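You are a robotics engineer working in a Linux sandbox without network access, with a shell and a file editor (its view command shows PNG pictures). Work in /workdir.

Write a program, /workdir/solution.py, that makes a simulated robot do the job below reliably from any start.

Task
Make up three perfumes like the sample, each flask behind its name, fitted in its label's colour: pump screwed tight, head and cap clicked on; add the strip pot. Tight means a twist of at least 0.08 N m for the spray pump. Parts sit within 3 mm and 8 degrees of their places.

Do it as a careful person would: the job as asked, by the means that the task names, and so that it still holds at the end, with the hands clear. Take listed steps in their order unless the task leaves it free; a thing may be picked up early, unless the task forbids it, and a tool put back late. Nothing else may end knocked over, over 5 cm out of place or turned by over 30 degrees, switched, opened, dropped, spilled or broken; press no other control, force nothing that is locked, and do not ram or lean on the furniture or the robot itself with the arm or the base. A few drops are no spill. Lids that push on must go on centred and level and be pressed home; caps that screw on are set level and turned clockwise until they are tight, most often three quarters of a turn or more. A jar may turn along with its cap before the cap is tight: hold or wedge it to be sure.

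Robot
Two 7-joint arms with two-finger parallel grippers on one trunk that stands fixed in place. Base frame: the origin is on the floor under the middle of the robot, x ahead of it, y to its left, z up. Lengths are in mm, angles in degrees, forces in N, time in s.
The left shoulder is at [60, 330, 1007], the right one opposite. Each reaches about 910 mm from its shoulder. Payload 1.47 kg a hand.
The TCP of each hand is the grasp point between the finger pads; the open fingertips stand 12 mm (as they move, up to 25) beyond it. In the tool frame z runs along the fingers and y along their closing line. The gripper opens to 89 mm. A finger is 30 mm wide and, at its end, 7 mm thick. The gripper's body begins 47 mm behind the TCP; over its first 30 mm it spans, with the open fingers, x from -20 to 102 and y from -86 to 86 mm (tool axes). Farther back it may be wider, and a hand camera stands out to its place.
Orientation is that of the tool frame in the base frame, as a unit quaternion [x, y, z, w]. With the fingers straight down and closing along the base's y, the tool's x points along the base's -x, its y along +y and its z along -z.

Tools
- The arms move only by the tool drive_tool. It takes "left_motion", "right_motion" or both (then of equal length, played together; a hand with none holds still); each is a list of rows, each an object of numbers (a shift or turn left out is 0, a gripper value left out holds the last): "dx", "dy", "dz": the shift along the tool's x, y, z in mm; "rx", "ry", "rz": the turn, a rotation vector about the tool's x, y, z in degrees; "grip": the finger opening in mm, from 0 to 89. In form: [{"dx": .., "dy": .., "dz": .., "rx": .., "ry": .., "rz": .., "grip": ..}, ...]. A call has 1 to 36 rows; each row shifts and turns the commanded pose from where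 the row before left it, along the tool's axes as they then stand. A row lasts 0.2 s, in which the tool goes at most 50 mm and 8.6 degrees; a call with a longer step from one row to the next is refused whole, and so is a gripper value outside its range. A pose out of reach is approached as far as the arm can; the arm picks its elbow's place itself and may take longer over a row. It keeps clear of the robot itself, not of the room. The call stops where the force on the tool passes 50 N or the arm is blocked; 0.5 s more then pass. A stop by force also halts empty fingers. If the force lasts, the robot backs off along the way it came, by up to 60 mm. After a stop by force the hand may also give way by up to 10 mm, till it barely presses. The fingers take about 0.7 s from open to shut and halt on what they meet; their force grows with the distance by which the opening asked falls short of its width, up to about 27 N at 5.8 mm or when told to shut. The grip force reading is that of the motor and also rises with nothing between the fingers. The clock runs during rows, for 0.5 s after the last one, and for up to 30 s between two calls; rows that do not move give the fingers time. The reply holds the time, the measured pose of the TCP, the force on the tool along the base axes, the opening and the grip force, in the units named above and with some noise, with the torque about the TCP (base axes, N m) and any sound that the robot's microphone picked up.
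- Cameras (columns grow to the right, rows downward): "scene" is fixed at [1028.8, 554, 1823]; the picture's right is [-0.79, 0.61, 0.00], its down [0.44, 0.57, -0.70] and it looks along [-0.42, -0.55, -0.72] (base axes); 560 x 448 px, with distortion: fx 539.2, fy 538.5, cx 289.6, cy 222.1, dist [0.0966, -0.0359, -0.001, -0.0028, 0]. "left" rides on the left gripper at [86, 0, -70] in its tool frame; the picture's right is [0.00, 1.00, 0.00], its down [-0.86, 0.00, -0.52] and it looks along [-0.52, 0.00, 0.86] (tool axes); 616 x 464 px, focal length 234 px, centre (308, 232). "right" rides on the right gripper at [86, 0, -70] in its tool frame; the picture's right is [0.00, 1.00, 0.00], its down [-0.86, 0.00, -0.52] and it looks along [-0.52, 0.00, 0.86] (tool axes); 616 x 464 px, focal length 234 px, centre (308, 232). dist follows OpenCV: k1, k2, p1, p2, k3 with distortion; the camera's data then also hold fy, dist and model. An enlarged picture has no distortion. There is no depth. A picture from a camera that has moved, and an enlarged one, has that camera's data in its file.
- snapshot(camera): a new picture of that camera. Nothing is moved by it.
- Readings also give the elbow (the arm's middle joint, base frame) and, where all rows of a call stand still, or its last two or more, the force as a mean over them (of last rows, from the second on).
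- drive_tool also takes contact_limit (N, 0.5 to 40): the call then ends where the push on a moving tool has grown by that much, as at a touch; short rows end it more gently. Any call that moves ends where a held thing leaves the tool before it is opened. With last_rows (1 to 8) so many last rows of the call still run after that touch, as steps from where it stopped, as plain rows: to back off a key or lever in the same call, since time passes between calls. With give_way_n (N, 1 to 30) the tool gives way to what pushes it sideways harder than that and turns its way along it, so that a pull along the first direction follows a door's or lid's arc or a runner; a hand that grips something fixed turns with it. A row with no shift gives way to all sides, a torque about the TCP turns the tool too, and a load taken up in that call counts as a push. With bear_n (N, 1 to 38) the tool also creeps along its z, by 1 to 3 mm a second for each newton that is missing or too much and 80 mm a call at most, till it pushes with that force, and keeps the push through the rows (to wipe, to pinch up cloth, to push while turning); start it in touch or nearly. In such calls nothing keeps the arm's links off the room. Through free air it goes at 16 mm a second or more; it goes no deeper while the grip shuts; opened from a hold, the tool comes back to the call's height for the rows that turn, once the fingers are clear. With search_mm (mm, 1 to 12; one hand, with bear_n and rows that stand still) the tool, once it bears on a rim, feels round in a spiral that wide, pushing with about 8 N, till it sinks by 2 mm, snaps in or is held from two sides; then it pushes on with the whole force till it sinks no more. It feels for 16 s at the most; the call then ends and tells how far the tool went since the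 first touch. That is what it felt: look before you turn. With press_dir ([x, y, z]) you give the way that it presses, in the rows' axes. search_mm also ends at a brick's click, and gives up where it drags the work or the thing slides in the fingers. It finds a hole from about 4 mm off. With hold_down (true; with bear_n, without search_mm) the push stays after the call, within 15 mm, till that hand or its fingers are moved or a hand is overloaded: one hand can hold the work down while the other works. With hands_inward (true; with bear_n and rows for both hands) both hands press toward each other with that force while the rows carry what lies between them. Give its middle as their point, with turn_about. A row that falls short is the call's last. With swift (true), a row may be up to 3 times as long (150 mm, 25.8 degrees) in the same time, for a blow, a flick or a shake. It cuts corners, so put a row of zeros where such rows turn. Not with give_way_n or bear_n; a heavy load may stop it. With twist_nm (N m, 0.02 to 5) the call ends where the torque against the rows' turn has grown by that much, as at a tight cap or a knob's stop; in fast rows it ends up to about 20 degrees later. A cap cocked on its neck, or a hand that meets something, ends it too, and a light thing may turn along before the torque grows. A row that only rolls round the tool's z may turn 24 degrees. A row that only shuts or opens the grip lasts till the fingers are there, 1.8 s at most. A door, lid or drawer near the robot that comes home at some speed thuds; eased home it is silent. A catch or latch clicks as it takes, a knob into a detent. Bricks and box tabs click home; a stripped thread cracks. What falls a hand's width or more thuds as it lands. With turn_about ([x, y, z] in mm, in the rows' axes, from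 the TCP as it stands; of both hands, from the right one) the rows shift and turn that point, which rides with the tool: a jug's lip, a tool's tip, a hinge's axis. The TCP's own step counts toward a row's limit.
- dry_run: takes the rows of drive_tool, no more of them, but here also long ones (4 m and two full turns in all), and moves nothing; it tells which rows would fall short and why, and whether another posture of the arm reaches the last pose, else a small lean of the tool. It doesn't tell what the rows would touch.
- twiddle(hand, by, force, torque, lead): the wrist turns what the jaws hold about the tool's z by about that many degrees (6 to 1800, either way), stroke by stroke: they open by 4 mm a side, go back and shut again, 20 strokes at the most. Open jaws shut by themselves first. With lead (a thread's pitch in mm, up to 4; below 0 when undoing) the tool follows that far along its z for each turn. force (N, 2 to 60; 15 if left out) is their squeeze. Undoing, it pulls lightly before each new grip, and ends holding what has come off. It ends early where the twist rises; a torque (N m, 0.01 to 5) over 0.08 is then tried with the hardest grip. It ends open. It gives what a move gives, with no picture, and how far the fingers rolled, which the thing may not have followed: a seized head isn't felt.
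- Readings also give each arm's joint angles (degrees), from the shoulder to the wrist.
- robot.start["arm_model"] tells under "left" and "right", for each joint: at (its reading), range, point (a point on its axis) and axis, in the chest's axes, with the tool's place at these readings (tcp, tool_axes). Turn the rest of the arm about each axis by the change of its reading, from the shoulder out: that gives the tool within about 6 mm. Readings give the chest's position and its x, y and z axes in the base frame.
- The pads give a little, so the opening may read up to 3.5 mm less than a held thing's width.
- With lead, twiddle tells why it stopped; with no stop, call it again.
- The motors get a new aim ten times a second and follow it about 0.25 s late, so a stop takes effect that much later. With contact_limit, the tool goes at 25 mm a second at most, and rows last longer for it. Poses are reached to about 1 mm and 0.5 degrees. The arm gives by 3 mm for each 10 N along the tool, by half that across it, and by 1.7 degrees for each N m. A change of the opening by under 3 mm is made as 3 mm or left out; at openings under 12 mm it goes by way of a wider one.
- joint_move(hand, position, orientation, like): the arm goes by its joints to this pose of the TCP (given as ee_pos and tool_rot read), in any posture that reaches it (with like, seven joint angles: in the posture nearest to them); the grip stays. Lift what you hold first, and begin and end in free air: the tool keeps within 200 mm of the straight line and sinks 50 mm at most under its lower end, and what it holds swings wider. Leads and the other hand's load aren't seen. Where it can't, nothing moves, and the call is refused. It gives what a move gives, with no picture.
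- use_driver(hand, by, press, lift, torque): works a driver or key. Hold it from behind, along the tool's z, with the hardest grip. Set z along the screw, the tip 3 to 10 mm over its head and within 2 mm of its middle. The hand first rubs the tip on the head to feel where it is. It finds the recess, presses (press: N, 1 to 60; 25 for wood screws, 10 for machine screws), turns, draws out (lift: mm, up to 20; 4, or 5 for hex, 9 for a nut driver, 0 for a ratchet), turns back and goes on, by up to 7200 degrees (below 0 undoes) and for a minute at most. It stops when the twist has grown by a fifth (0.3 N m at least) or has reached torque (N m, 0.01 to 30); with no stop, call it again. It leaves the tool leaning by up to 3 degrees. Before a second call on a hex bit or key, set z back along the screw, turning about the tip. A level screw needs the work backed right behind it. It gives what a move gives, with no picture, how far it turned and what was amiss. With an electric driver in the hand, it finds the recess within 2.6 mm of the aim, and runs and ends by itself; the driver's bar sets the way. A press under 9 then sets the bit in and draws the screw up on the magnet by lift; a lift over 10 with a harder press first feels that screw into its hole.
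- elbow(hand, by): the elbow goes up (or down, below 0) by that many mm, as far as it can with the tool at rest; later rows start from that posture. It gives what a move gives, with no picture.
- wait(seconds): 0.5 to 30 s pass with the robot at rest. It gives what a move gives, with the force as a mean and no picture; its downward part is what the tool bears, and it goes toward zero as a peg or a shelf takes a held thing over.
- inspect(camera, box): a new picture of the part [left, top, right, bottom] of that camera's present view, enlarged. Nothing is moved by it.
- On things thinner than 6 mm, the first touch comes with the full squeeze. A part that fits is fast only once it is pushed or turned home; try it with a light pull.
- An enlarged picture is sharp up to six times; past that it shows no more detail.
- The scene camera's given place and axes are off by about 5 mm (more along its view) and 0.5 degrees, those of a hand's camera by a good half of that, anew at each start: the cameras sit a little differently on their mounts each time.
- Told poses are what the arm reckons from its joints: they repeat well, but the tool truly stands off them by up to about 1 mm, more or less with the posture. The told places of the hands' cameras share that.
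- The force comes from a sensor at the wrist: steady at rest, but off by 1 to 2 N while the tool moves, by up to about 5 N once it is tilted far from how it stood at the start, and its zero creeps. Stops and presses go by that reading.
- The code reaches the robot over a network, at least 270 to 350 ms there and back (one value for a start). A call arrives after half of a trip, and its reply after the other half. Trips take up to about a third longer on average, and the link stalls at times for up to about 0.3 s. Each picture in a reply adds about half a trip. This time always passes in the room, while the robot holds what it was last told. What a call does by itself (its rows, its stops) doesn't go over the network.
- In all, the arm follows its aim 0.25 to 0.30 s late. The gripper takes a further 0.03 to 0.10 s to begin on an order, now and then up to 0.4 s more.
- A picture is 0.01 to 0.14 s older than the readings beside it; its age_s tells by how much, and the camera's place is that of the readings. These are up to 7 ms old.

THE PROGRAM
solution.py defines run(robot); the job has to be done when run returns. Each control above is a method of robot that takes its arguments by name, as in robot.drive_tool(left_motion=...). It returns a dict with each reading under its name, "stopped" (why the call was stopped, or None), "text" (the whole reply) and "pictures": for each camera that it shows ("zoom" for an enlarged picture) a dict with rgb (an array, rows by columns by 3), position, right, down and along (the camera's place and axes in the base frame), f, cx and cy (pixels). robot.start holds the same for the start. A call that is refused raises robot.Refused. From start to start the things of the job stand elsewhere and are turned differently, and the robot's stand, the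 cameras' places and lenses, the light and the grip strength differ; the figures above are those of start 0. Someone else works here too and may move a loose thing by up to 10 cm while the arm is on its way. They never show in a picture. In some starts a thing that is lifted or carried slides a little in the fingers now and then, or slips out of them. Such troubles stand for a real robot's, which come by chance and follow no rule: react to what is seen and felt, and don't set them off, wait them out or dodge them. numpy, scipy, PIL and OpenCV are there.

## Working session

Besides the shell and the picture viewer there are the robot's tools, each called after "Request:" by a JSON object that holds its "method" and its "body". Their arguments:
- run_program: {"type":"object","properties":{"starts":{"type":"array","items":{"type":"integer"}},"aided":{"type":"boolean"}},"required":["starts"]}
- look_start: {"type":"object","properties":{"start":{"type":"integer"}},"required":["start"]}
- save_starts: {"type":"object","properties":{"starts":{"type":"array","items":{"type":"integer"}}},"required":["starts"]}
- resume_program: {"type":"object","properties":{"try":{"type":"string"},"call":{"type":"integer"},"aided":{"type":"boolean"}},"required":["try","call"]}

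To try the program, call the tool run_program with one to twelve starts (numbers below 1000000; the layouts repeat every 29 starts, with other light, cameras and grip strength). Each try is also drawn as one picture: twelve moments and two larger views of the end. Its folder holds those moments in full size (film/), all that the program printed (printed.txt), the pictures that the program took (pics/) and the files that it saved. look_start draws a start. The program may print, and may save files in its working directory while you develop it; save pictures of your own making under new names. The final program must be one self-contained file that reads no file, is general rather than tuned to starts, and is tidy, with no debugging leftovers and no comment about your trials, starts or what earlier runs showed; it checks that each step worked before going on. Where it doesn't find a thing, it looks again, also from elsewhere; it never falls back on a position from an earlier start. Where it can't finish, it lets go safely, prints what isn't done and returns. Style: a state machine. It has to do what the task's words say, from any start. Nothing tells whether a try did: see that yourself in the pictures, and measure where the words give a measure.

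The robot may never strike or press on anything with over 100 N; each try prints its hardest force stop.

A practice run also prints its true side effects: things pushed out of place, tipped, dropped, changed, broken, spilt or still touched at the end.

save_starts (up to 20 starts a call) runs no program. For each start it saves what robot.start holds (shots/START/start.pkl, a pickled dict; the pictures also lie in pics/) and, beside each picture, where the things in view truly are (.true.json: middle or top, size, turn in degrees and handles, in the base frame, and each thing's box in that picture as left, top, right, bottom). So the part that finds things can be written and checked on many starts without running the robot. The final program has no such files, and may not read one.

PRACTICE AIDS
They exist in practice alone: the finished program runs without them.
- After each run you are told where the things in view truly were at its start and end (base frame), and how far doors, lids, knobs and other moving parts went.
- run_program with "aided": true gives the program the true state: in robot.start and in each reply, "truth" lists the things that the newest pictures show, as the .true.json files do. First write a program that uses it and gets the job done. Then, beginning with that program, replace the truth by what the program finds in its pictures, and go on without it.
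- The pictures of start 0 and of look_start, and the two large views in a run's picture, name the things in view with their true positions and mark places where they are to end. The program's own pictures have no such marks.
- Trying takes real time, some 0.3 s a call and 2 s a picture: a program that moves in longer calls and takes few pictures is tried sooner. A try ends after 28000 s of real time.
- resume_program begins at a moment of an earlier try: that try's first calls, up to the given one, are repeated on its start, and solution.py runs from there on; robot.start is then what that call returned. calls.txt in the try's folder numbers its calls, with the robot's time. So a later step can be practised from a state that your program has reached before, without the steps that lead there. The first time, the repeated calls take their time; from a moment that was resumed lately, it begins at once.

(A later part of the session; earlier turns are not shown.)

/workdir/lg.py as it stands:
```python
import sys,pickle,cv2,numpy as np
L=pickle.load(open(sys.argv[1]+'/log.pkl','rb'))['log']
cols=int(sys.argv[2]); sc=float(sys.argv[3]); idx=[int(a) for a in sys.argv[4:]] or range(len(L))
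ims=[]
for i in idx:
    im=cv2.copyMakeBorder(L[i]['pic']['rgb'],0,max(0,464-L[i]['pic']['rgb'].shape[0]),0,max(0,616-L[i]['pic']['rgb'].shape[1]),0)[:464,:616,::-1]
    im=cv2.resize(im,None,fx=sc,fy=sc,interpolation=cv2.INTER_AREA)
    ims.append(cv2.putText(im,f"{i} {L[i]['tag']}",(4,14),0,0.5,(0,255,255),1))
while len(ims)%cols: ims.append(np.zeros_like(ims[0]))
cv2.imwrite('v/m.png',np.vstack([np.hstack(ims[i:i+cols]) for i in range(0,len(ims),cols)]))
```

Request:
{"method": "run_program", "body": {"starts": [30,35,49,52,55,37,39,48,50,41,54,45], "aided": true}}

```text
start 30: the program ran to its end; ended at 125 s after 93 calls; force stops 0; side effects: none; picture: runs/015_start30/film.png
truly, at the start (base frame, mm): iris flask middle [648.0, 195.0, 799.0], turned 26.0 degrees; cedar flask middle [736.0, 190.0, 799.0], turned -110.0 degrees; rose flask middle [596.0, 190.0, 799.0], turned -82.0 degrees; strip pot middle [650.0, -304.0, 809.0], turned -115.0 degrees; spray pump middle [733.0, -190.0, 805.0], turned -90.0 degrees; spray head middle [587.0, -255.0, 774.0], turned -90.0 degrees; flask cap middle [736.0, 268.0, 786.0], turned -90.0 degrees; spray pump middle [611.0, -163.0, 779.0], turned 46.0 degrees; spray head middle [653.0, -241.0, 774.0], turned 77.0 degrees; flask cap middle [666.0, 268.0, 786.0], turned -90.0 degrees; spray pump middle [665.0, -190.0, 805.0], turned -90.0 degrees; spray head middle [687.0, -255.0, 774.0], turned -90.0 degrees; flask cap middle [605.0, 256.0, 782.0], turned 95.0 degrees
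truly, at the end (base frame, mm): iris flask middle [648.0, 195.0, 799.0], turned 26.0 degrees; cedar flask middle [736.0, 190.0, 799.0], turned -110.0 degrees; rose flask middle [596.0, 190.0, 799.0], turned -82.0 degrees; strip pot middle [650.0, -304.0, 809.0], turned -115.0 degrees; spray pump middle [733.0, -190.0, 805.0], turned -90.0 degrees; spray head middle [587.0, -255.0, 774.0], turned -90.0 degrees; flask cap middle [736.0, 268.0, 786.0], turned -90.0 degrees; spray pump middle [611.0, -163.0, 779.0], turned 46.0 degrees; spray head middle [653.0, -241.0, 774.0], turned 77.0 degrees; flask cap middle [666.0, 268.0, 786.0], turned -90.0 degrees; spray pump middle [665.0, -190.0, 805.0], turned -90.0 degrees; spray head middle [687.0, -255.0, 774.0], turned -90.0 degrees; flask cap middle [605.0, 256.0, 782.0], turned 95.0 degrees
truly, parts that move: palette lid turns from 0 (shut) to 115 (open) degrees: -0 at the start, -0 to -0 on the way, -0 at the end; right bench drawer slides from 0 (shut) to 280 (open) mm: 0 at the start, 0 to 0 on the way, 0 at the end
stand [643.8   2.4 790. ] 0.0

start 35: the program ran to its end; ended at 116 s after 90 calls; force stops 0; side effects: none; picture: runs/015_start35/film.png
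truly, at the start (base frame, mm): iris flask middle [615.0, 140.0, 799.0], turned -75.0 degrees; cedar flask middle [685.0, 140.0, 799.0], turned -110.0 degrees; rose flask middle [545.0, 140.0, 799.0], turned -82.0 degrees; strip pot middle [516.0, -346.0, 809.0], turned 78.0 degrees; spray pump middle [684.0, -240.0, 805.0], turned -90.0 degrees; spray head middle [538.0, -305.0, 774.0], turned -90.0 degrees; flask cap middle [685.0, 218.0, 786.0], turned -90.0 degrees; spray pump middle [535.0, -266.0, 779.0], turned 84.0 degrees; spray head middle [588.0, -305.0, 774.0], turned -90.0 degrees; flask cap middle [615.0, 218.0, 786.0], turned -90.0 degrees; spray pump middle [631.0, -265.0, 779.0], turned 140.0 degrees; spray head middle [638.0, -305.0, 774.0], turned -90.0 degrees; flask cap middle [545.0, 218.0, 786.0], turned -90.0 degrees; perfume stand middle [593.0, -50.0, 779.0], turned -90.0 degrees; craft board middle [615.0, -50.0, 787.0], turned -90.0 degrees; sample spray middle [702.0, -18.0, 818.0], turned -90.0 degrees
truly, at the end (base frame, mm): iris flask middle [615.0, 140.0, 799.0], turned -75.0 degrees; cedar flask middle [685.0, 140.0, 799.0], turned -110.0 degrees; rose flask middle [545.0, 140.0, 799.0], turned -82.0 degrees; strip pot middle [516.0, -346.0, 809.0], turned 78.0 degrees; spray pump middle [684.0, -240.0, 805.0], turned -90.0 degrees; spray head middle [538.0, -305.0, 774.0], turned -90.0 degrees; flask cap middle [685.0, 218.0, 786.0], turned -90.0 degrees; spray pump middle [535.0, -266.0, 779.0], turned 84.0 degrees; spray head middle [588.0, -305.0, 774.0], turned -90.0 degrees; flask cap middle [615.0, 218.0, 786.0], turned -90.0 degrees; spray pump middle [631.0, -265.0, 779.0], turned 140.0 degrees; spray head middle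 [638.0, -305.0, 774.0], turned -90.0 degrees; flask cap middle [545.0, 218.0, 786.0], turned -90.0 degrees; nail polish cap middle [760.0, 361.0, 799.0], turned -88.0 degrees; nail polish cap middle [762.0, 407.0, 799.0], turned -102.0 degrees; craft board middle [615.0, -50.0, 787.0], turned -90.0 degrees
truly, parts that move: palette lid turns from 0 (shut) to 115 (open) degrees: -0 at the start, -0 to -0 on the way, -0 at the end
stand [589.2 -46.8 790. ] 0.0

start 49: the program ran to its end; ended at 132 s after 99 calls; force stops 0; side effects: none; picture: runs/015_start49/film.png
truly, at the start (base frame, mm): iris flask middle [616.0, 240.0, 799.0], turned -75.0 degrees; cedar flask middle [686.0, 240.0, 799.0], turned -110.0 degrees; rose flask middle [546.0, 240.0, 799.0], turned -82.0 degrees; strip pot middle [685.0, -364.0, 801.0], turned 176.0 degrees; spray pump middle [683.0, -140.0, 805.0], turned -90.0 degrees; spray head middle [553.0, -203.0, 774.0], turned -28.0 degrees; flask cap middle [686.0, 318.0, 786.0], turned -90.0 degrees; spray pump middle [547.0, -140.0, 805.0], turned -90.0 degrees; spray head middle [587.0, -205.0, 774.0], turned -90.0 degrees; flask cap middle [605.0, 323.0, 782.0], turned -157.0 degrees; spray pump middle [604.0, -169.0, 779.0], turned 135.0 degrees; spray head middle [637.0, -205.0, 774.0], turned -90.0 degrees; flask cap middle [541.0, 334.0, 782.0], turned -75.0 degrees; perfume stand middle [593.0, 50.0, 779.0], turned -90.0 degrees; craft board middle [615.0, 50.0, 787.0], turned -90.0 degrees; sample spray middle [703.0, 82.0, 818.0], turned -90.0 degrees
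truly, at the end (base frame, mm): iris flask middle [616.0, 240.0, 799.0], turned -75.0 degrees; cedar flask middle [686.0, 240.0, 799.0], turned -110.0 degrees; rose flask middle [546.0, 240.0, 799.0], turned -82.0 degrees; strip pot middle [685.0, -364.0, 801.0], turned 176.0 degrees; spray pump middle [683.0, -140.0, 805.0], turned -90.0 degrees; spray head middle [553.0, -203.0, 774.0], turned -28.0 degrees; flask cap middle [686.0, 318.0, 786.0], turned -90.0 degrees; spray pump middle [547.0, -140.0, 805.0], turned -90.0 degrees; spray head middle [587.0, -205.0, 774.0], turned -90.0 degrees; flask cap middle [605.0, 323.0, 782.0], turned -157.0 degrees; spray pump middle [604.0, -169.0, 779.0], turned 135.0 degrees; spray head middle [637.0, -205.0, 774.0], turned -90.0 degrees; flask cap middle [541.0, 334.0, 782.0], turned -75.0 degrees; perfume stand middle [593.0, 50.0, 779.0], turned -90.0 degrees; nail polish cap middle [760.0, 461.0, 799.0], turned -88.0 degrees; sample spray middle [703.0, 82.0, 818.0], turned -90.0 degrees
truly, parts that move: palette lid turns from 0 (shut) to 115 (open) degrees: -0 at the start, -0 to -0 on the way, -0 at the end; right bench drawer slides from 0 (shut) to 280 (open) mm: 0 at the start, 0 to 0 on the way, 0 at the end
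stand [592.8  48.4 790. ] 0.0

start 52: the program ran to its end; ended at 136 s after 99 calls; force stops 0; side effects: none; picture: runs/015_start52/film.png
truly, at the start (base frame, mm): iris flask middle [616.0, 90.0, 799.0], turned -75.0 degrees; cedar flask middle [672.0, 110.0, 799.0], turned -12.0 degrees; rose flask middle [552.0, 110.0, 799.0], turned -123.0 degrees; strip pot middle [652.0, -469.0, 775.0], turned 2.0 degrees; spray pump middle [702.0, -260.0, 778.0], turned 79.0 degrees; spray head middle [537.0, -355.0, 774.0], turned -90.0 degrees; flask cap middle [686.0, 168.0, 786.0], turned -90.0 degrees; spray pump middle [547.0, -290.0, 805.0], turned -90.0 degrees; spray head middle [587.0, -355.0, 774.0], turned -90.0 degrees; flask cap middle [626.0, 165.0, 782.0], turned 167.0 degrees; spray pump middle [615.0, -290.0, 805.0], turned -90.0 degrees; spray head middle [637.0, -355.0, 774.0], turned -90.0 degrees; flask cap middle [546.0, 168.0, 786.0], turned -90.0 degrees; perfume stand middle [592.0, -100.0, 779.0], turned -90.0 degrees; sample spray middle [702.0, -68.0, 818.0], turned -90.0 degrees; nail polish cap middle [760.0, 311.0, 799.0], turned -88.0 degrees
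truly, at the end (base frame, mm): iris flask middle [616.0, 90.0, 799.0], turned -75.0 degrees; cedar flask middle [672.0, 110.0, 799.0], turned -12.0 degrees; rose flask middle [552.0, 110.0, 799.0], turned -123.0 degrees; strip pot middle [652.0, -469.0, 775.0], turned 2.0 degrees; spray pump middle [702.0, -260.0, 778.0], turned 79.0 degrees; spray head middle [537.0, -355.0, 774.0], turned -90.0 degrees; flask cap middle [686.0, 168.0, 786.0], turned -90.0 degrees; spray pump middle [547.0, -290.0, 805.0], turned -90.0 degrees; spray head middle [587.0, -355.0, 774.0], turned -90.0 degrees; flask cap middle [626.0, 165.0, 782.0], turned 167.0 degrees; spray pump middle [615.0, -290.0, 805.0], turned -90.0 degrees; spray head middle [637.0, -355.0, 774.0], turned -90.0 degrees; flask cap middle [546.0, 168.0, 786.0], turned -90.0 degrees; craft board middle [615.0, -100.0, 787.0], turned -90.0 degrees; perfume stand middle [592.0, -100.0, 779.0], turned -90.0 degrees; nail polish cap middle [760.0, 311.0, 799.0], turned -88.0 degrees
truly, parts that move: palette lid turns from 0 (shut) to 115 (open) degrees: -0 at the start, -0 to -0 on the way, -0 at the end; right bench drawer slides from 0 (shut) to 280 (open) mm: 0 at the start, 0 to 0 on the way, 0 at the end
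stand [585.3 -93.3 790. ] 0.0

start 55: the program ran to its end; ended at 120 s after 93 calls; force stops 0; side effects: none; picture: runs/015_start55/film.png
truly, at the start (base frame, mm): iris flask middle [616.0, 140.0, 799.0], turned -75.0 degrees; cedar flask middle [686.0, 140.0, 799.0], turned -110.0 degrees; rose flask middle [546.0, 140.0, 799.0], turned -82.0 degrees; strip pot middle [674.0, -340.0, 809.0], turned -85.0 degrees; spray pump middle [683.0, -240.0, 805.0], turned -90.0 degrees; spray head middle [537.0, -305.0, 774.0], turned -90.0 degrees; flask cap middle [686.0, 218.0, 786.0], turned -90.0 degrees; spray pump middle [529.0, -218.0, 779.0], turned 35.0 degrees; spray head middle [587.0, -305.0, 774.0], turned -90.0 degrees; flask cap middle [616.0, 218.0, 786.0], turned -90.0 degrees; spray pump middle [615.0, -240.0, 805.0], turned -90.0 degrees; spray head middle [637.0, -305.0, 774.0], turned -90.0 degrees; flask cap middle [536.0, 221.0, 782.0], turned -107.0 degrees
truly, at the end (base frame, mm): iris flask middle [616.0, 140.0, 799.0], turned -75.0 degrees; cedar flask middle [686.0, 140.0, 799.0], turned -110.0 degrees; rose flask middle [546.0, 140.0, 799.0], turned -82.0 degrees; strip pot middle [674.0, -340.0, 809.0], turned -85.0 degrees; spray pump middle [683.0, -240.0, 805.0], turned -90.0 degrees; spray head middle [537.0, -305.0, 774.0], turned -90.0 degrees; flask cap middle [686.0, 218.0, 786.0], turned -90.0 degrees; spray pump middle [529.0, -218.0, 779.0], turned 35.0 degrees; spray head middle [587.0, -305.0, 774.0], turned -90.0 degrees; flask cap middle [616.0, 218.0, 786.0], turned -90.0 degrees; spray pump middle [615.0, -240.0, 805.0], turned -90.0 degrees; spray head middle [637.0, -305.0, 774.0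], turned -90.0 degrees; flask cap middle [536.0, 221.0, 782.0], turned -107.0 degrees; nail polish cap middle [760.0, 361.0, 799.0], turned -88.0 degrees; nail polish cap middle [762.0, 407.0, 799.0], turned -102.0 degrees; craft board middle [615.0, -50.0, 787.0], turned -90.0 degrees
truly, parts that move: palette lid turns from 0 (shut) to 115 (open) degrees: -0 at the start, -0 to -0 on the way, -0 at the end; right bench drawer slides from 0 (shut) to 280 (open) mm: 0 at the start, 0 to 0 on the way, 0 at the end
stand [593.  -48.9 790. ] 0.0

start 37: the program ran to its end; ended at 120 s after 93 calls; force stops 0; side effects: none; picture: runs/015_start37/film.png
truly, at the start (base frame, mm): iris flask middle [666.0, 190.0, 799.0], turned -75.0 degrees; cedar flask middle [745.0, 194.0, 799.0], turned 107.0 degrees; rose flask middle [615.0, 206.0, 799.0], turned 78.0 degrees; strip pot middle [763.0, -363.0, 775.0], turned 4.0 degrees; spray pump middle [733.0, -190.0, 805.0], turned -90.0 degrees; spray head middle [587.0, -255.0, 774.0], turned -90.0 degrees; flask cap middle [736.0, 268.0, 786.0], turned -90.0 degrees; spray pump middle [597.0, -190.0, 805.0], turned -90.0 degrees; spray head middle [637.0, -255.0, 774.0], turned -90.0 degrees; flask cap middle [666.0, 268.0, 786.0], turned -90.0 degrees; spray pump middle [665.0, -190.0, 805.0], turned -90.0 degrees; spray head middle [685.0, -242.0, 774.0], turned -116.0 degrees; flask cap middle [603.0, 283.0, 783.0], turned 97.0 degrees; perfume stand middle [643.0, 0.0, 779.0], turned -90.0 degrees; craft board middle [665.0, 0.0, 787.0], turned -90.0 degrees; sample spray middle [753.0, 32.0, 818.0], turned -90.0 degrees
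truly, at the end (base frame, mm): iris flask middle [666.0, 190.0, 799.0], turned -75.0 degrees; cedar flask middle [745.0, 194.0, 799.0], turned 107.0 degrees; rose flask middle [615.0, 206.0, 799.0], turned 78.0 degrees; strip pot middle [763.0, -363.0, 775.0], turned 4.0 degrees; spray pump middle [733.0, -190.0, 805.0], turned -90.0 degrees; spray head middle [587.0, -255.0, 774.0], turned -90.0 degrees; flask cap middle [736.0, 268.0, 786.0], turned -90.0 degrees; spray pump middle [597.0, -190.0, 805.0], turned -90.0 degrees; spray head middle [637.0, -255.0, 774.0], turned -90.0 degrees; flask cap middle [666.0, 268.0, 786.0], turned -90.0 degrees; spray pump middle [665.0, -190.0, 805.0], turned -90.0 degrees; spray head middle [685.0, -242.0, 774.0], turned -116.0 degrees; flask cap middle [603.0, 283.0, 783.0], turned 97.0 degrees
truly, parts that move: palette lid turns from 0 (shut) to 115 (open) degrees: -0 at the start, -0 to -0 on the way, -0 at the end; right bench drawer slides from 0 (shut) to 280 (open) mm: 0 at the start, 0 to 0 on the way, 0 at the end
stand [641.2  -1.2 790. ] 0.0

start 39: the program ran to its end; ended at 118 s after 94 calls; force stops 0; side effects: none; picture: runs/015_start39/film.png
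truly, at the start (base frame, mm): iris flask middle [618.0, 210.0, 799.0], turned -8.0 degrees; cedar flask middle [686.0, 190.0, 799.0], turned -110.0 degrees; rose flask middle [546.0, 190.0, 799.0], turned -82.0 degrees; strip pot middle [609.0, -370.0, 775.0], turned 178.0 degrees; spray pump middle [683.0, -190.0, 805.0], turned -90.0 degrees; spray head middle [537.0, -255.0, 774.0], turned -90.0 degrees; flask cap middle [682.0, 252.0, 782.0], turned -116.0 degrees; spray pump middle [547.0, -190.0, 805.0], turned -90.0 degrees; spray head middle [587.0, -255.0, 774.0], turned -90.0 degrees; flask cap middle [616.0, 268.0, 786.0], turned -90.0 degrees; spray pump middle [615.0, -190.0, 805.0], turned -90.0 degrees; spray head middle [651.0, -241.0, 774.0], turned -72.0 degrees; flask cap middle [546.0, 268.0, 786.0], turned -90.0 degrees; perfume stand middle [593.0, 0.0, 779.0], turned -90.0 degrees; craft board middle [615.0, 0.0, 787.0], turned -90.0 degrees
truly, at the end (base frame, mm): iris flask middle [618.0, 210.0, 799.0], turned -8.0 degrees; cedar flask middle [686.0, 190.0, 799.0], turned -110.0 degrees; rose flask middle [546.0, 190.0, 799.0], turned -82.0 degrees; strip pot middle [609.0, -370.0, 775.0], turned 178.0 degrees; spray pump middle [683.0, -190.0, 805.0], turned -90.0 degrees; spray head middle [537.0, -255.0, 774.0], turned -90.0 degrees; flask cap middle [682.0, 252.0, 782.0], turned -116.0 degrees; spray pump middle [547.0, -190.0, 805.0], turned -90.0 degrees; spray head middle [587.0, -255.0, 774.0], turned -90.0 degrees; flask cap middle [616.0, 268.0, 786.0], turned -90.0 degrees; spray pump middle [615.0, -190.0, 805.0], turned -90.0 degrees; spray head middle [651.0, -241.0, 774.0], turned -72.0 degrees; flask cap middle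 [546.0, 268.0, 786.0], turned -90.0 degrees; nail polish cap middle [760.0, 411.0, 799.0], turned -88.0 degrees; nail polish cap middle [762.0, 457.0, 799.0], turned -102.0 degrees; nail polish bottle middle [760.0, 411.0, 782.0], turned -88.0 degrees
truly, parts that move: palette lid turns from 0 (shut) to 115 (open) degrees: -0 at the start, -0 to -0 on the way, -0 at the end; right bench drawer slides from 0 (shut) to 280 (open) mm: 0 at the start, 0 to 0 on the way, 0 at the end
stand [ 5.921e+02 -6.000e-01  7.900e+02] 0.0

start 48: the program ran to its end; ended at 112 s after 87 calls; force stops 0; side effects: none; picture: runs/015_start48/film.png
truly, at the start (base frame, mm): iris flask middle [666.0, 140.0, 799.0], turned -75.0 degrees; cedar flask middle [736.0, 140.0, 799.0], turned -110.0 degrees; rose flask middle [587.0, 132.0, 799.0], turned -58.0 degrees; strip pot middle [850.0, -247.0, 775.0], turned -94.0 degrees; spray pump middle [733.0, -240.0, 805.0], turned -90.0 degrees; spray head middle [590.0, -290.0, 774.0], turned -82.0 degrees; flask cap middle [736.0, 218.0, 786.0], turned -90.0 degrees; spray pump middle [597.0, -240.0, 805.0], turned -90.0 degrees; spray head middle [637.0, -305.0, 774.0], turned -90.0 degrees; flask cap middle [666.0, 218.0, 786.0], turned -90.0 degrees; spray pump middle [665.0, -240.0, 805.0], turned -90.0 degrees; spray head middle [684.0, -295.0, 774.0], turned -117.0 degrees; flask cap middle [583.0, 228.0, 782.0], turned -164.0 degrees; perfume stand middle [642.0, -50.0, 779.0], turned -90.0 degrees; craft board middle [665.0, -50.0, 787.0], turned -90.0 degrees; sample spray middle [752.0, -18.0, 818.0], turned -90.0 degrees
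truly, at the end (base frame, mm): iris flask middle [666.0, 140.0, 799.0], turned -75.0 degrees; cedar flask middle [736.0, 140.0, 799.0], turned -110.0 degrees; rose flask middle [587.0, 132.0, 799.0], turned -58.0 degrees; strip pot middle [850.0, -247.0, 775.0], turned -94.0 degrees; spray pump middle [733.0, -240.0, 805.0], turned -90.0 degrees; spray head middle [590.0, -290.0, 774.0], turned -82.0 degrees; flask cap middle [736.0, 218.0, 786.0], turned -90.0 degrees; spray pump middle [597.0, -240.0, 805.0], turned -90.0 degrees; spray head middle [637.0, -305.0, 774.0], turned -90.0 degrees; flask cap middle [666.0, 218.0, 786.0], turned -90.0 degrees; spray pump middle [665.0, -240.0, 805.0], turned -90.0 degrees; spray head middle [684.0, -295.0, 774.0], turned -117.0 degrees; flask cap middle [583.0, 228.0, 782.0], turned -164.0 degrees; craft board middle [665.0, -50.0, 787.0], turned -90.0 degrees
truly, parts that move: palette lid turns from 0 (shut) to 115 (open) degrees: -0 at the start, -0 to -0 on the way, -0 at the end; left bench drawer slides from 0 (shut) to 280 (open) mm: 0 at the start, 0 to 0 on the way, 0 at the end; right bench drawer slides from 0 (shut) to 280 (open) mm: 0 at the start, 0 to 0 on the way, 0 at the end; face brush head turns from 0 (shut) to 360 (open) degrees: 0 at the start, 0 to 0 on the way, 0 at the end; face brush button slides from 0 (shut) to 2 (open) mm: -0 at the start, -0 to -0 on the way, -0 at the end
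stand [645.1 -53.4 790. ] 0.0

start 50: the program ran to its end; ended at 128 s after 99 calls; force stops 0; side effects: none; picture: runs/015_start50/film.png
truly, at the start (base frame, mm): iris flask middle [619.0, 173.0, 799.0], turned 97.0 degrees; cedar flask middle [686.0, 190.0, 799.0], turned -110.0 degrees; rose flask middle [565.0, 172.0, 799.0], turned -23.0 degrees; strip pot middle [802.0, -151.0, 775.0], turned 88.0 degrees; spray pump middle [683.0, -190.0, 805.0], turned -90.0 degrees; spray head middle [537.0, -255.0, 774.0], turned -90.0 degrees; flask cap middle [686.0, 268.0, 786.0], turned -90.0 degrees; spray pump middle [547.0, -190.0, 805.0], turned -90.0 degrees; spray head middle [587.0, -255.0, 774.0], turned -90.0 degrees; flask cap middle [620.0, 278.0, 782.0], turned -130.0 degrees; spray pump middle [615.0, -190.0, 805.0], turned -90.0 degrees; spray head middle [620.0, -241.0, 774.0], turned -116.0 degrees; flask cap middle [554.0, 284.0, 782.0], turned -156.0 degrees; perfume stand middle [592.0, 0.0, 779.0], turned -90.0 degrees; craft board middle [615.0, 0.0, 787.0], turned -90.0 degrees; sample spray middle [703.0, 32.0, 818.0], turned -90.0 degrees
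truly, at the end (base frame, mm): iris flask middle [619.0, 173.0, 799.0], turned 97.0 degrees; cedar flask middle [686.0, 190.0, 799.0], turned -110.0 degrees; rose flask middle [565.0, 172.0, 799.0], turned -23.0 degrees; strip pot middle [802.0, -151.0, 775.0], turned 88.0 degrees; spray pump middle [683.0, -190.0, 805.0], turned -90.0 degrees; spray head middle [537.0, -255.0, 774.0], turned -90.0 degrees; flask cap middle [686.0, 268.0, 786.0], turned -90.0 degrees; spray pump middle [547.0, -190.0, 805.0], turned -90.0 degrees; spray head middle [587.0, -255.0, 774.0], turned -90.0 degrees; flask cap middle [620.0, 278.0, 782.0], turned -130.0 degrees; spray pump middle [615.0, -190.0, 805.0], turned -90.0 degrees; spray head middle [620.0, -241.0, 774.0], turned -116.0 degrees; flask cap middle [554.0, 284.0, 782.0], turned -156.0 degrees; nail polish cap middle [760.0, 411.0, 799.0], turned -88.0 degrees; nail polish cap middle [762.0, 457.0, 799.0], turned -102.0 degrees; nail polish bottle middle [760.0, 411.0, 782.0], turned -88.0 degrees
truly, parts that move: palette lid turns from 0 (shut) to 115 (open) degrees: -0 at the start, -0 to -0 on the way, -0 at the end; right bench drawer slides from 0 (shut) to 280 (open) mm: 0 at the start, 0 to 0 on the way, 0 at the end; face brush head turns from 0 (shut) to 360 (open) degrees: 0 at the start, 0 to 0 on the way, 0 at the end
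stand [590.2  -2.4 790. ] 0.0

start 41: the program ran to its end; ended at 121 s after 93 calls; force stops 0; side effects: none; picture: runs/015_start41/film.png
truly, at the start (base frame, mm): iris flask middle [666.0, 190.0, 799.0], turned -75.0 degrees; cedar flask middle [736.0, 190.0, 799.0], turned -110.0 degrees; rose flask middle [596.0, 190.0, 799.0], turned -82.0 degrees; strip pot middle [562.0, 0.0, 809.0], turned -37.0 degrees; spray pump middle [733.0, -190.0, 805.0], turned -90.0 degrees; spray head middle [587.0, -240.0, 774.0], turned -159.0 degrees; flask cap middle [754.0, 258.0, 782.0], turned -107.0 degrees; spray pump middle [597.0, -190.0, 805.0], turned -90.0 degrees; spray head middle [637.0, -255.0, 774.0], turned -90.0 degrees; flask cap middle [666.0, 268.0, 786.0], turned -90.0 degrees; spray pump middle [665.0, -190.0, 805.0], turned -90.0 degrees; spray head middle [687.0, -255.0, 774.0], turned -90.0 degrees; flask cap middle [602.0, 252.0, 782.0], turned -179.0 degrees; perfume stand middle [642.0, 0.0, 779.0], turned -90.0 degrees; craft board middle [665.0, 0.0, 787.0], turned -90.0 degrees; sample spray middle [753.0, 32.0, 818.0], turned -90.0 degrees
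truly, at the end (base frame, mm): iris flask middle [666.0, 190.0, 799.0], turned -75.0 degrees; cedar flask middle [736.0, 190.0, 799.0], turned -110.0 degrees; rose flask middle [596.0, 190.0, 799.0], turned -82.0 degrees; strip pot middle [562.0, 0.0, 809.0], turned -37.0 degrees; spray pump middle [733.0, -190.0, 805.0], turned -90.0 degrees; spray head middle [587.0, -240.0, 774.0], turned -159.0 degrees; flask cap middle [754.0, 258.0, 782.0], turned -107.0 degrees; spray pump middle [597.0, -190.0, 805.0], turned -90.0 degrees; spray head middle [637.0, -255.0, 774.0], turned -90.0 degrees; flask cap middle [666.0, 268.0, 786.0], turned -90.0 degrees; spray pump middle [665.0, -190.0, 805.0], turned -90.0 degrees; spray head middle [687.0, -255.0, 774.0], turned -90.0 degrees; flask cap middle [602.0, 252.0, 782.0], turned -179.0 degrees
truly, parts that move: palette lid turns from 0 (shut) to 115 (open) degrees: -0 at the start, -0 to -0 on the way, -0 at the end; right bench drawer slides from 0 (shut) to 280 (open) mm: 0 at the start, 0 to 0 on the way, 0 at the end
stand [647.3  -2.7 790. ] 0.0

start 54: the program ran to its end; ended at 105 s after 81 calls; force stops 0; side effects: none; picture: runs/015_start54/film.png
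truly, at the start (base frame, mm): iris flask middle [672.0, 208.0, 799.0], turned 17.0 degrees; cedar flask middle [736.0, 190.0, 799.0], turned -110.0 degrees; rose flask middle [596.0, 190.0, 799.0], turned -82.0 degrees; strip pot middle [715.0, -64.0, 809.0], turned 84.0 degrees; spray pump middle [733.0, -190.0, 805.0], turned -90.0 degrees; spray head middle [587.0, -255.0, 774.0], turned -90.0 degrees; flask cap middle [736.0, 268.0, 786.0], turned -90.0 degrees; spray pump middle [597.0, -190.0, 805.0], turned -90.0 degrees; spray head middle [637.0, -255.0, 774.0], turned -90.0 degrees; flask cap middle [666.0, 268.0, 786.0], turned -90.0 degrees; spray pump middle [665.0, -190.0, 805.0], turned -90.0 degrees; spray head middle [687.0, -255.0, 774.0], turned -90.0 degrees; flask cap middle [596.0, 268.0, 786.0], turned -90.0 degrees; perfume stand middle [643.0, 0.0, 779.0], turned -90.0 degrees; craft board middle [665.0, 0.0, 787.0], turned -90.0 degrees
truly, at the end (base frame, mm): iris flask middle [672.0, 208.0, 799.0], turned 17.0 degrees; cedar flask middle [736.0, 190.0, 799.0], turned -110.0 degrees; rose flask middle [596.0, 190.0, 799.0], turned -82.0 degrees; strip pot middle [715.0, -64.0, 809.0], turned 84.0 degrees; spray pump middle [733.0, -190.0, 805.0], turned -90.0 degrees; spray head middle [587.0, -255.0, 774.0], turned -90.0 degrees; flask cap middle [736.0, 268.0, 786.0], turned -90.0 degrees; spray pump middle [597.0, -190.0, 805.0], turned -90.0 degrees; spray head middle [637.0, -255.0, 774.0], turned -90.0 degrees; flask cap middle [666.0, 268.0, 786.0], turned -90.0 degrees; spray pump middle [665.0, -190.0, 805.0], turned -90.0 degrees; spray head middle [687.0, -255.0, 774.0], turned -90.0 degrees; flask cap middle [596.0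, 268.0, 786.0], turned -90.0 degrees
truly, parts that move: palette lid turns from 0 (shut) to 115 (open) degrees: -0 at the start, -0 to -0 on the way, -0 at the end; right bench drawer slides from 0 (shut) to 280 (open) mm: 0 at the start, 0 to 0 on the way, 0 at the end
stand [644.8  -1.7 790. ] 0.0

start 45: the program ran to its end; ended at 111 s after 87 calls; force stops 0; side effects: none; picture: runs/015_start45/film.png
truly, at the start (base frame, mm): iris flask middle [671.0, 80.0, 799.0], turned 133.0 degrees; cedar flask middle [736.0, 90.0, 799.0], turned -110.0 degrees; rose flask middle [596.0, 90.0, 799.0], turned -82.0 degrees; strip pot middle [730.0, -237.0, 809.0], turned 144.0 degrees; spray pump middle [733.0, -290.0, 805.0], turned -90.0 degrees; spray head middle [587.0, -355.0, 774.0], turned -90.0 degrees; flask cap middle [736.0, 168.0, 786.0], turned -90.0 degrees; spray pump middle [597.0, -290.0, 805.0], turned -90.0 degrees; spray head middle [637.0, -355.0, 774.0], turned -90.0 degrees; flask cap middle [652.0, 170.0, 782.0], turned 11.0 degrees; spray pump middle [665.0, -290.0, 805.0], turned -90.0 degrees; spray head middle [687.0, -355.0, 774.0], turned -90.0 degrees; flask cap middle [596.0, 187.0, 782.0], turned -2.0 degrees; nail polish cap middle [810.0, 311.0, 799.0], turned -88.0 degrees
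truly, at the end (base frame, mm): iris flask middle [671.0, 80.0, 799.0], turned 133.0 degrees; cedar flask middle [736.0, 90.0, 799.0], turned -110.0 degrees; rose flask middle [596.0, 90.0, 799.0], turned -82.0 degrees; strip pot middle [730.0, -237.0, 809.0], turned 144.0 degrees; spray pump middle [733.0, -290.0, 805.0], turned -90.0 degrees; spray head middle [587.0, -355.0, 774.0], turned -90.0 degrees; flask cap middle [736.0, 168.0, 786.0], turned -90.0 degrees; spray pump middle [597.0, -290.0, 805.0], turned -90.0 degrees; spray head middle [637.0, -355.0, 774.0], turned -90.0 degrees; flask cap middle [652.0, 170.0, 782.0], turned 11.0 degrees; spray pump middle [665.0, -290.0, 805.0], turned -90.0 degrees; spray head middle [687.0, -355.0, 774.0], turned -90.0 degrees; flask cap middle [596.0, 187.0, 782.0], turned -2.0 degrees; perfume stand middle [642.0, -100.0, 779.0], turned -90.0 degrees; craft board middle [665.0, -100.0, 787.0], turned -90.0 degrees
truly, parts that move: palette lid turns from 0 (shut) to 115 (open) degrees: -0 at the start, -0 to -0 on the way, -0 at the end
stand [642.7 -94.6 790. ] 0.0
skip left -85 inf
skip left 85 inf
```

```bash
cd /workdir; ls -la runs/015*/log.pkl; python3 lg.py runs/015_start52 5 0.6
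```

```text
-rw-r--r-- 1 agent agent 26697356 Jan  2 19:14 runs/015_start30/log.pkl
-rw-r--r-- 1 agent agent 25836453 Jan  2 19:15 runs/015_start35/log.pkl
-rw-r--r-- 1 agent agent 26697362 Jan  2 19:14 runs/015_start37/log.pkl
-rw-r--r-- 1 agent agent 26697626 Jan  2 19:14 runs/015_start39/log.pkl
-rw-r--r-- 1 agent agent 26697554 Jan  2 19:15 runs/015_start41/log.pkl
-rw-r--r-- 1 agent agent 24974937 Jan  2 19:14 runs/015_start45/log.pkl
-rw-r--r-- 1 agent agent 24975276 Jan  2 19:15 runs/015_start48/log.pkl
-rw-r--r-- 1 agent agent 28419810 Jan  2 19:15 runs/015_start49/log.pkl
-rw-r--r-- 1 agent agent 28420456 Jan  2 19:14 runs/015_start50/log.pkl
-rw-r--r-- 1 agent agent 28420360 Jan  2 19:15 runs/015_start52/log.pkl
-rw-r--r-- 1 agent agent 23252530 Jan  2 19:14 runs/015_start54/log.pkl
-rw-r--r-- 1 agent agent 26697506 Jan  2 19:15 runs/015_start55/log.pkl
```

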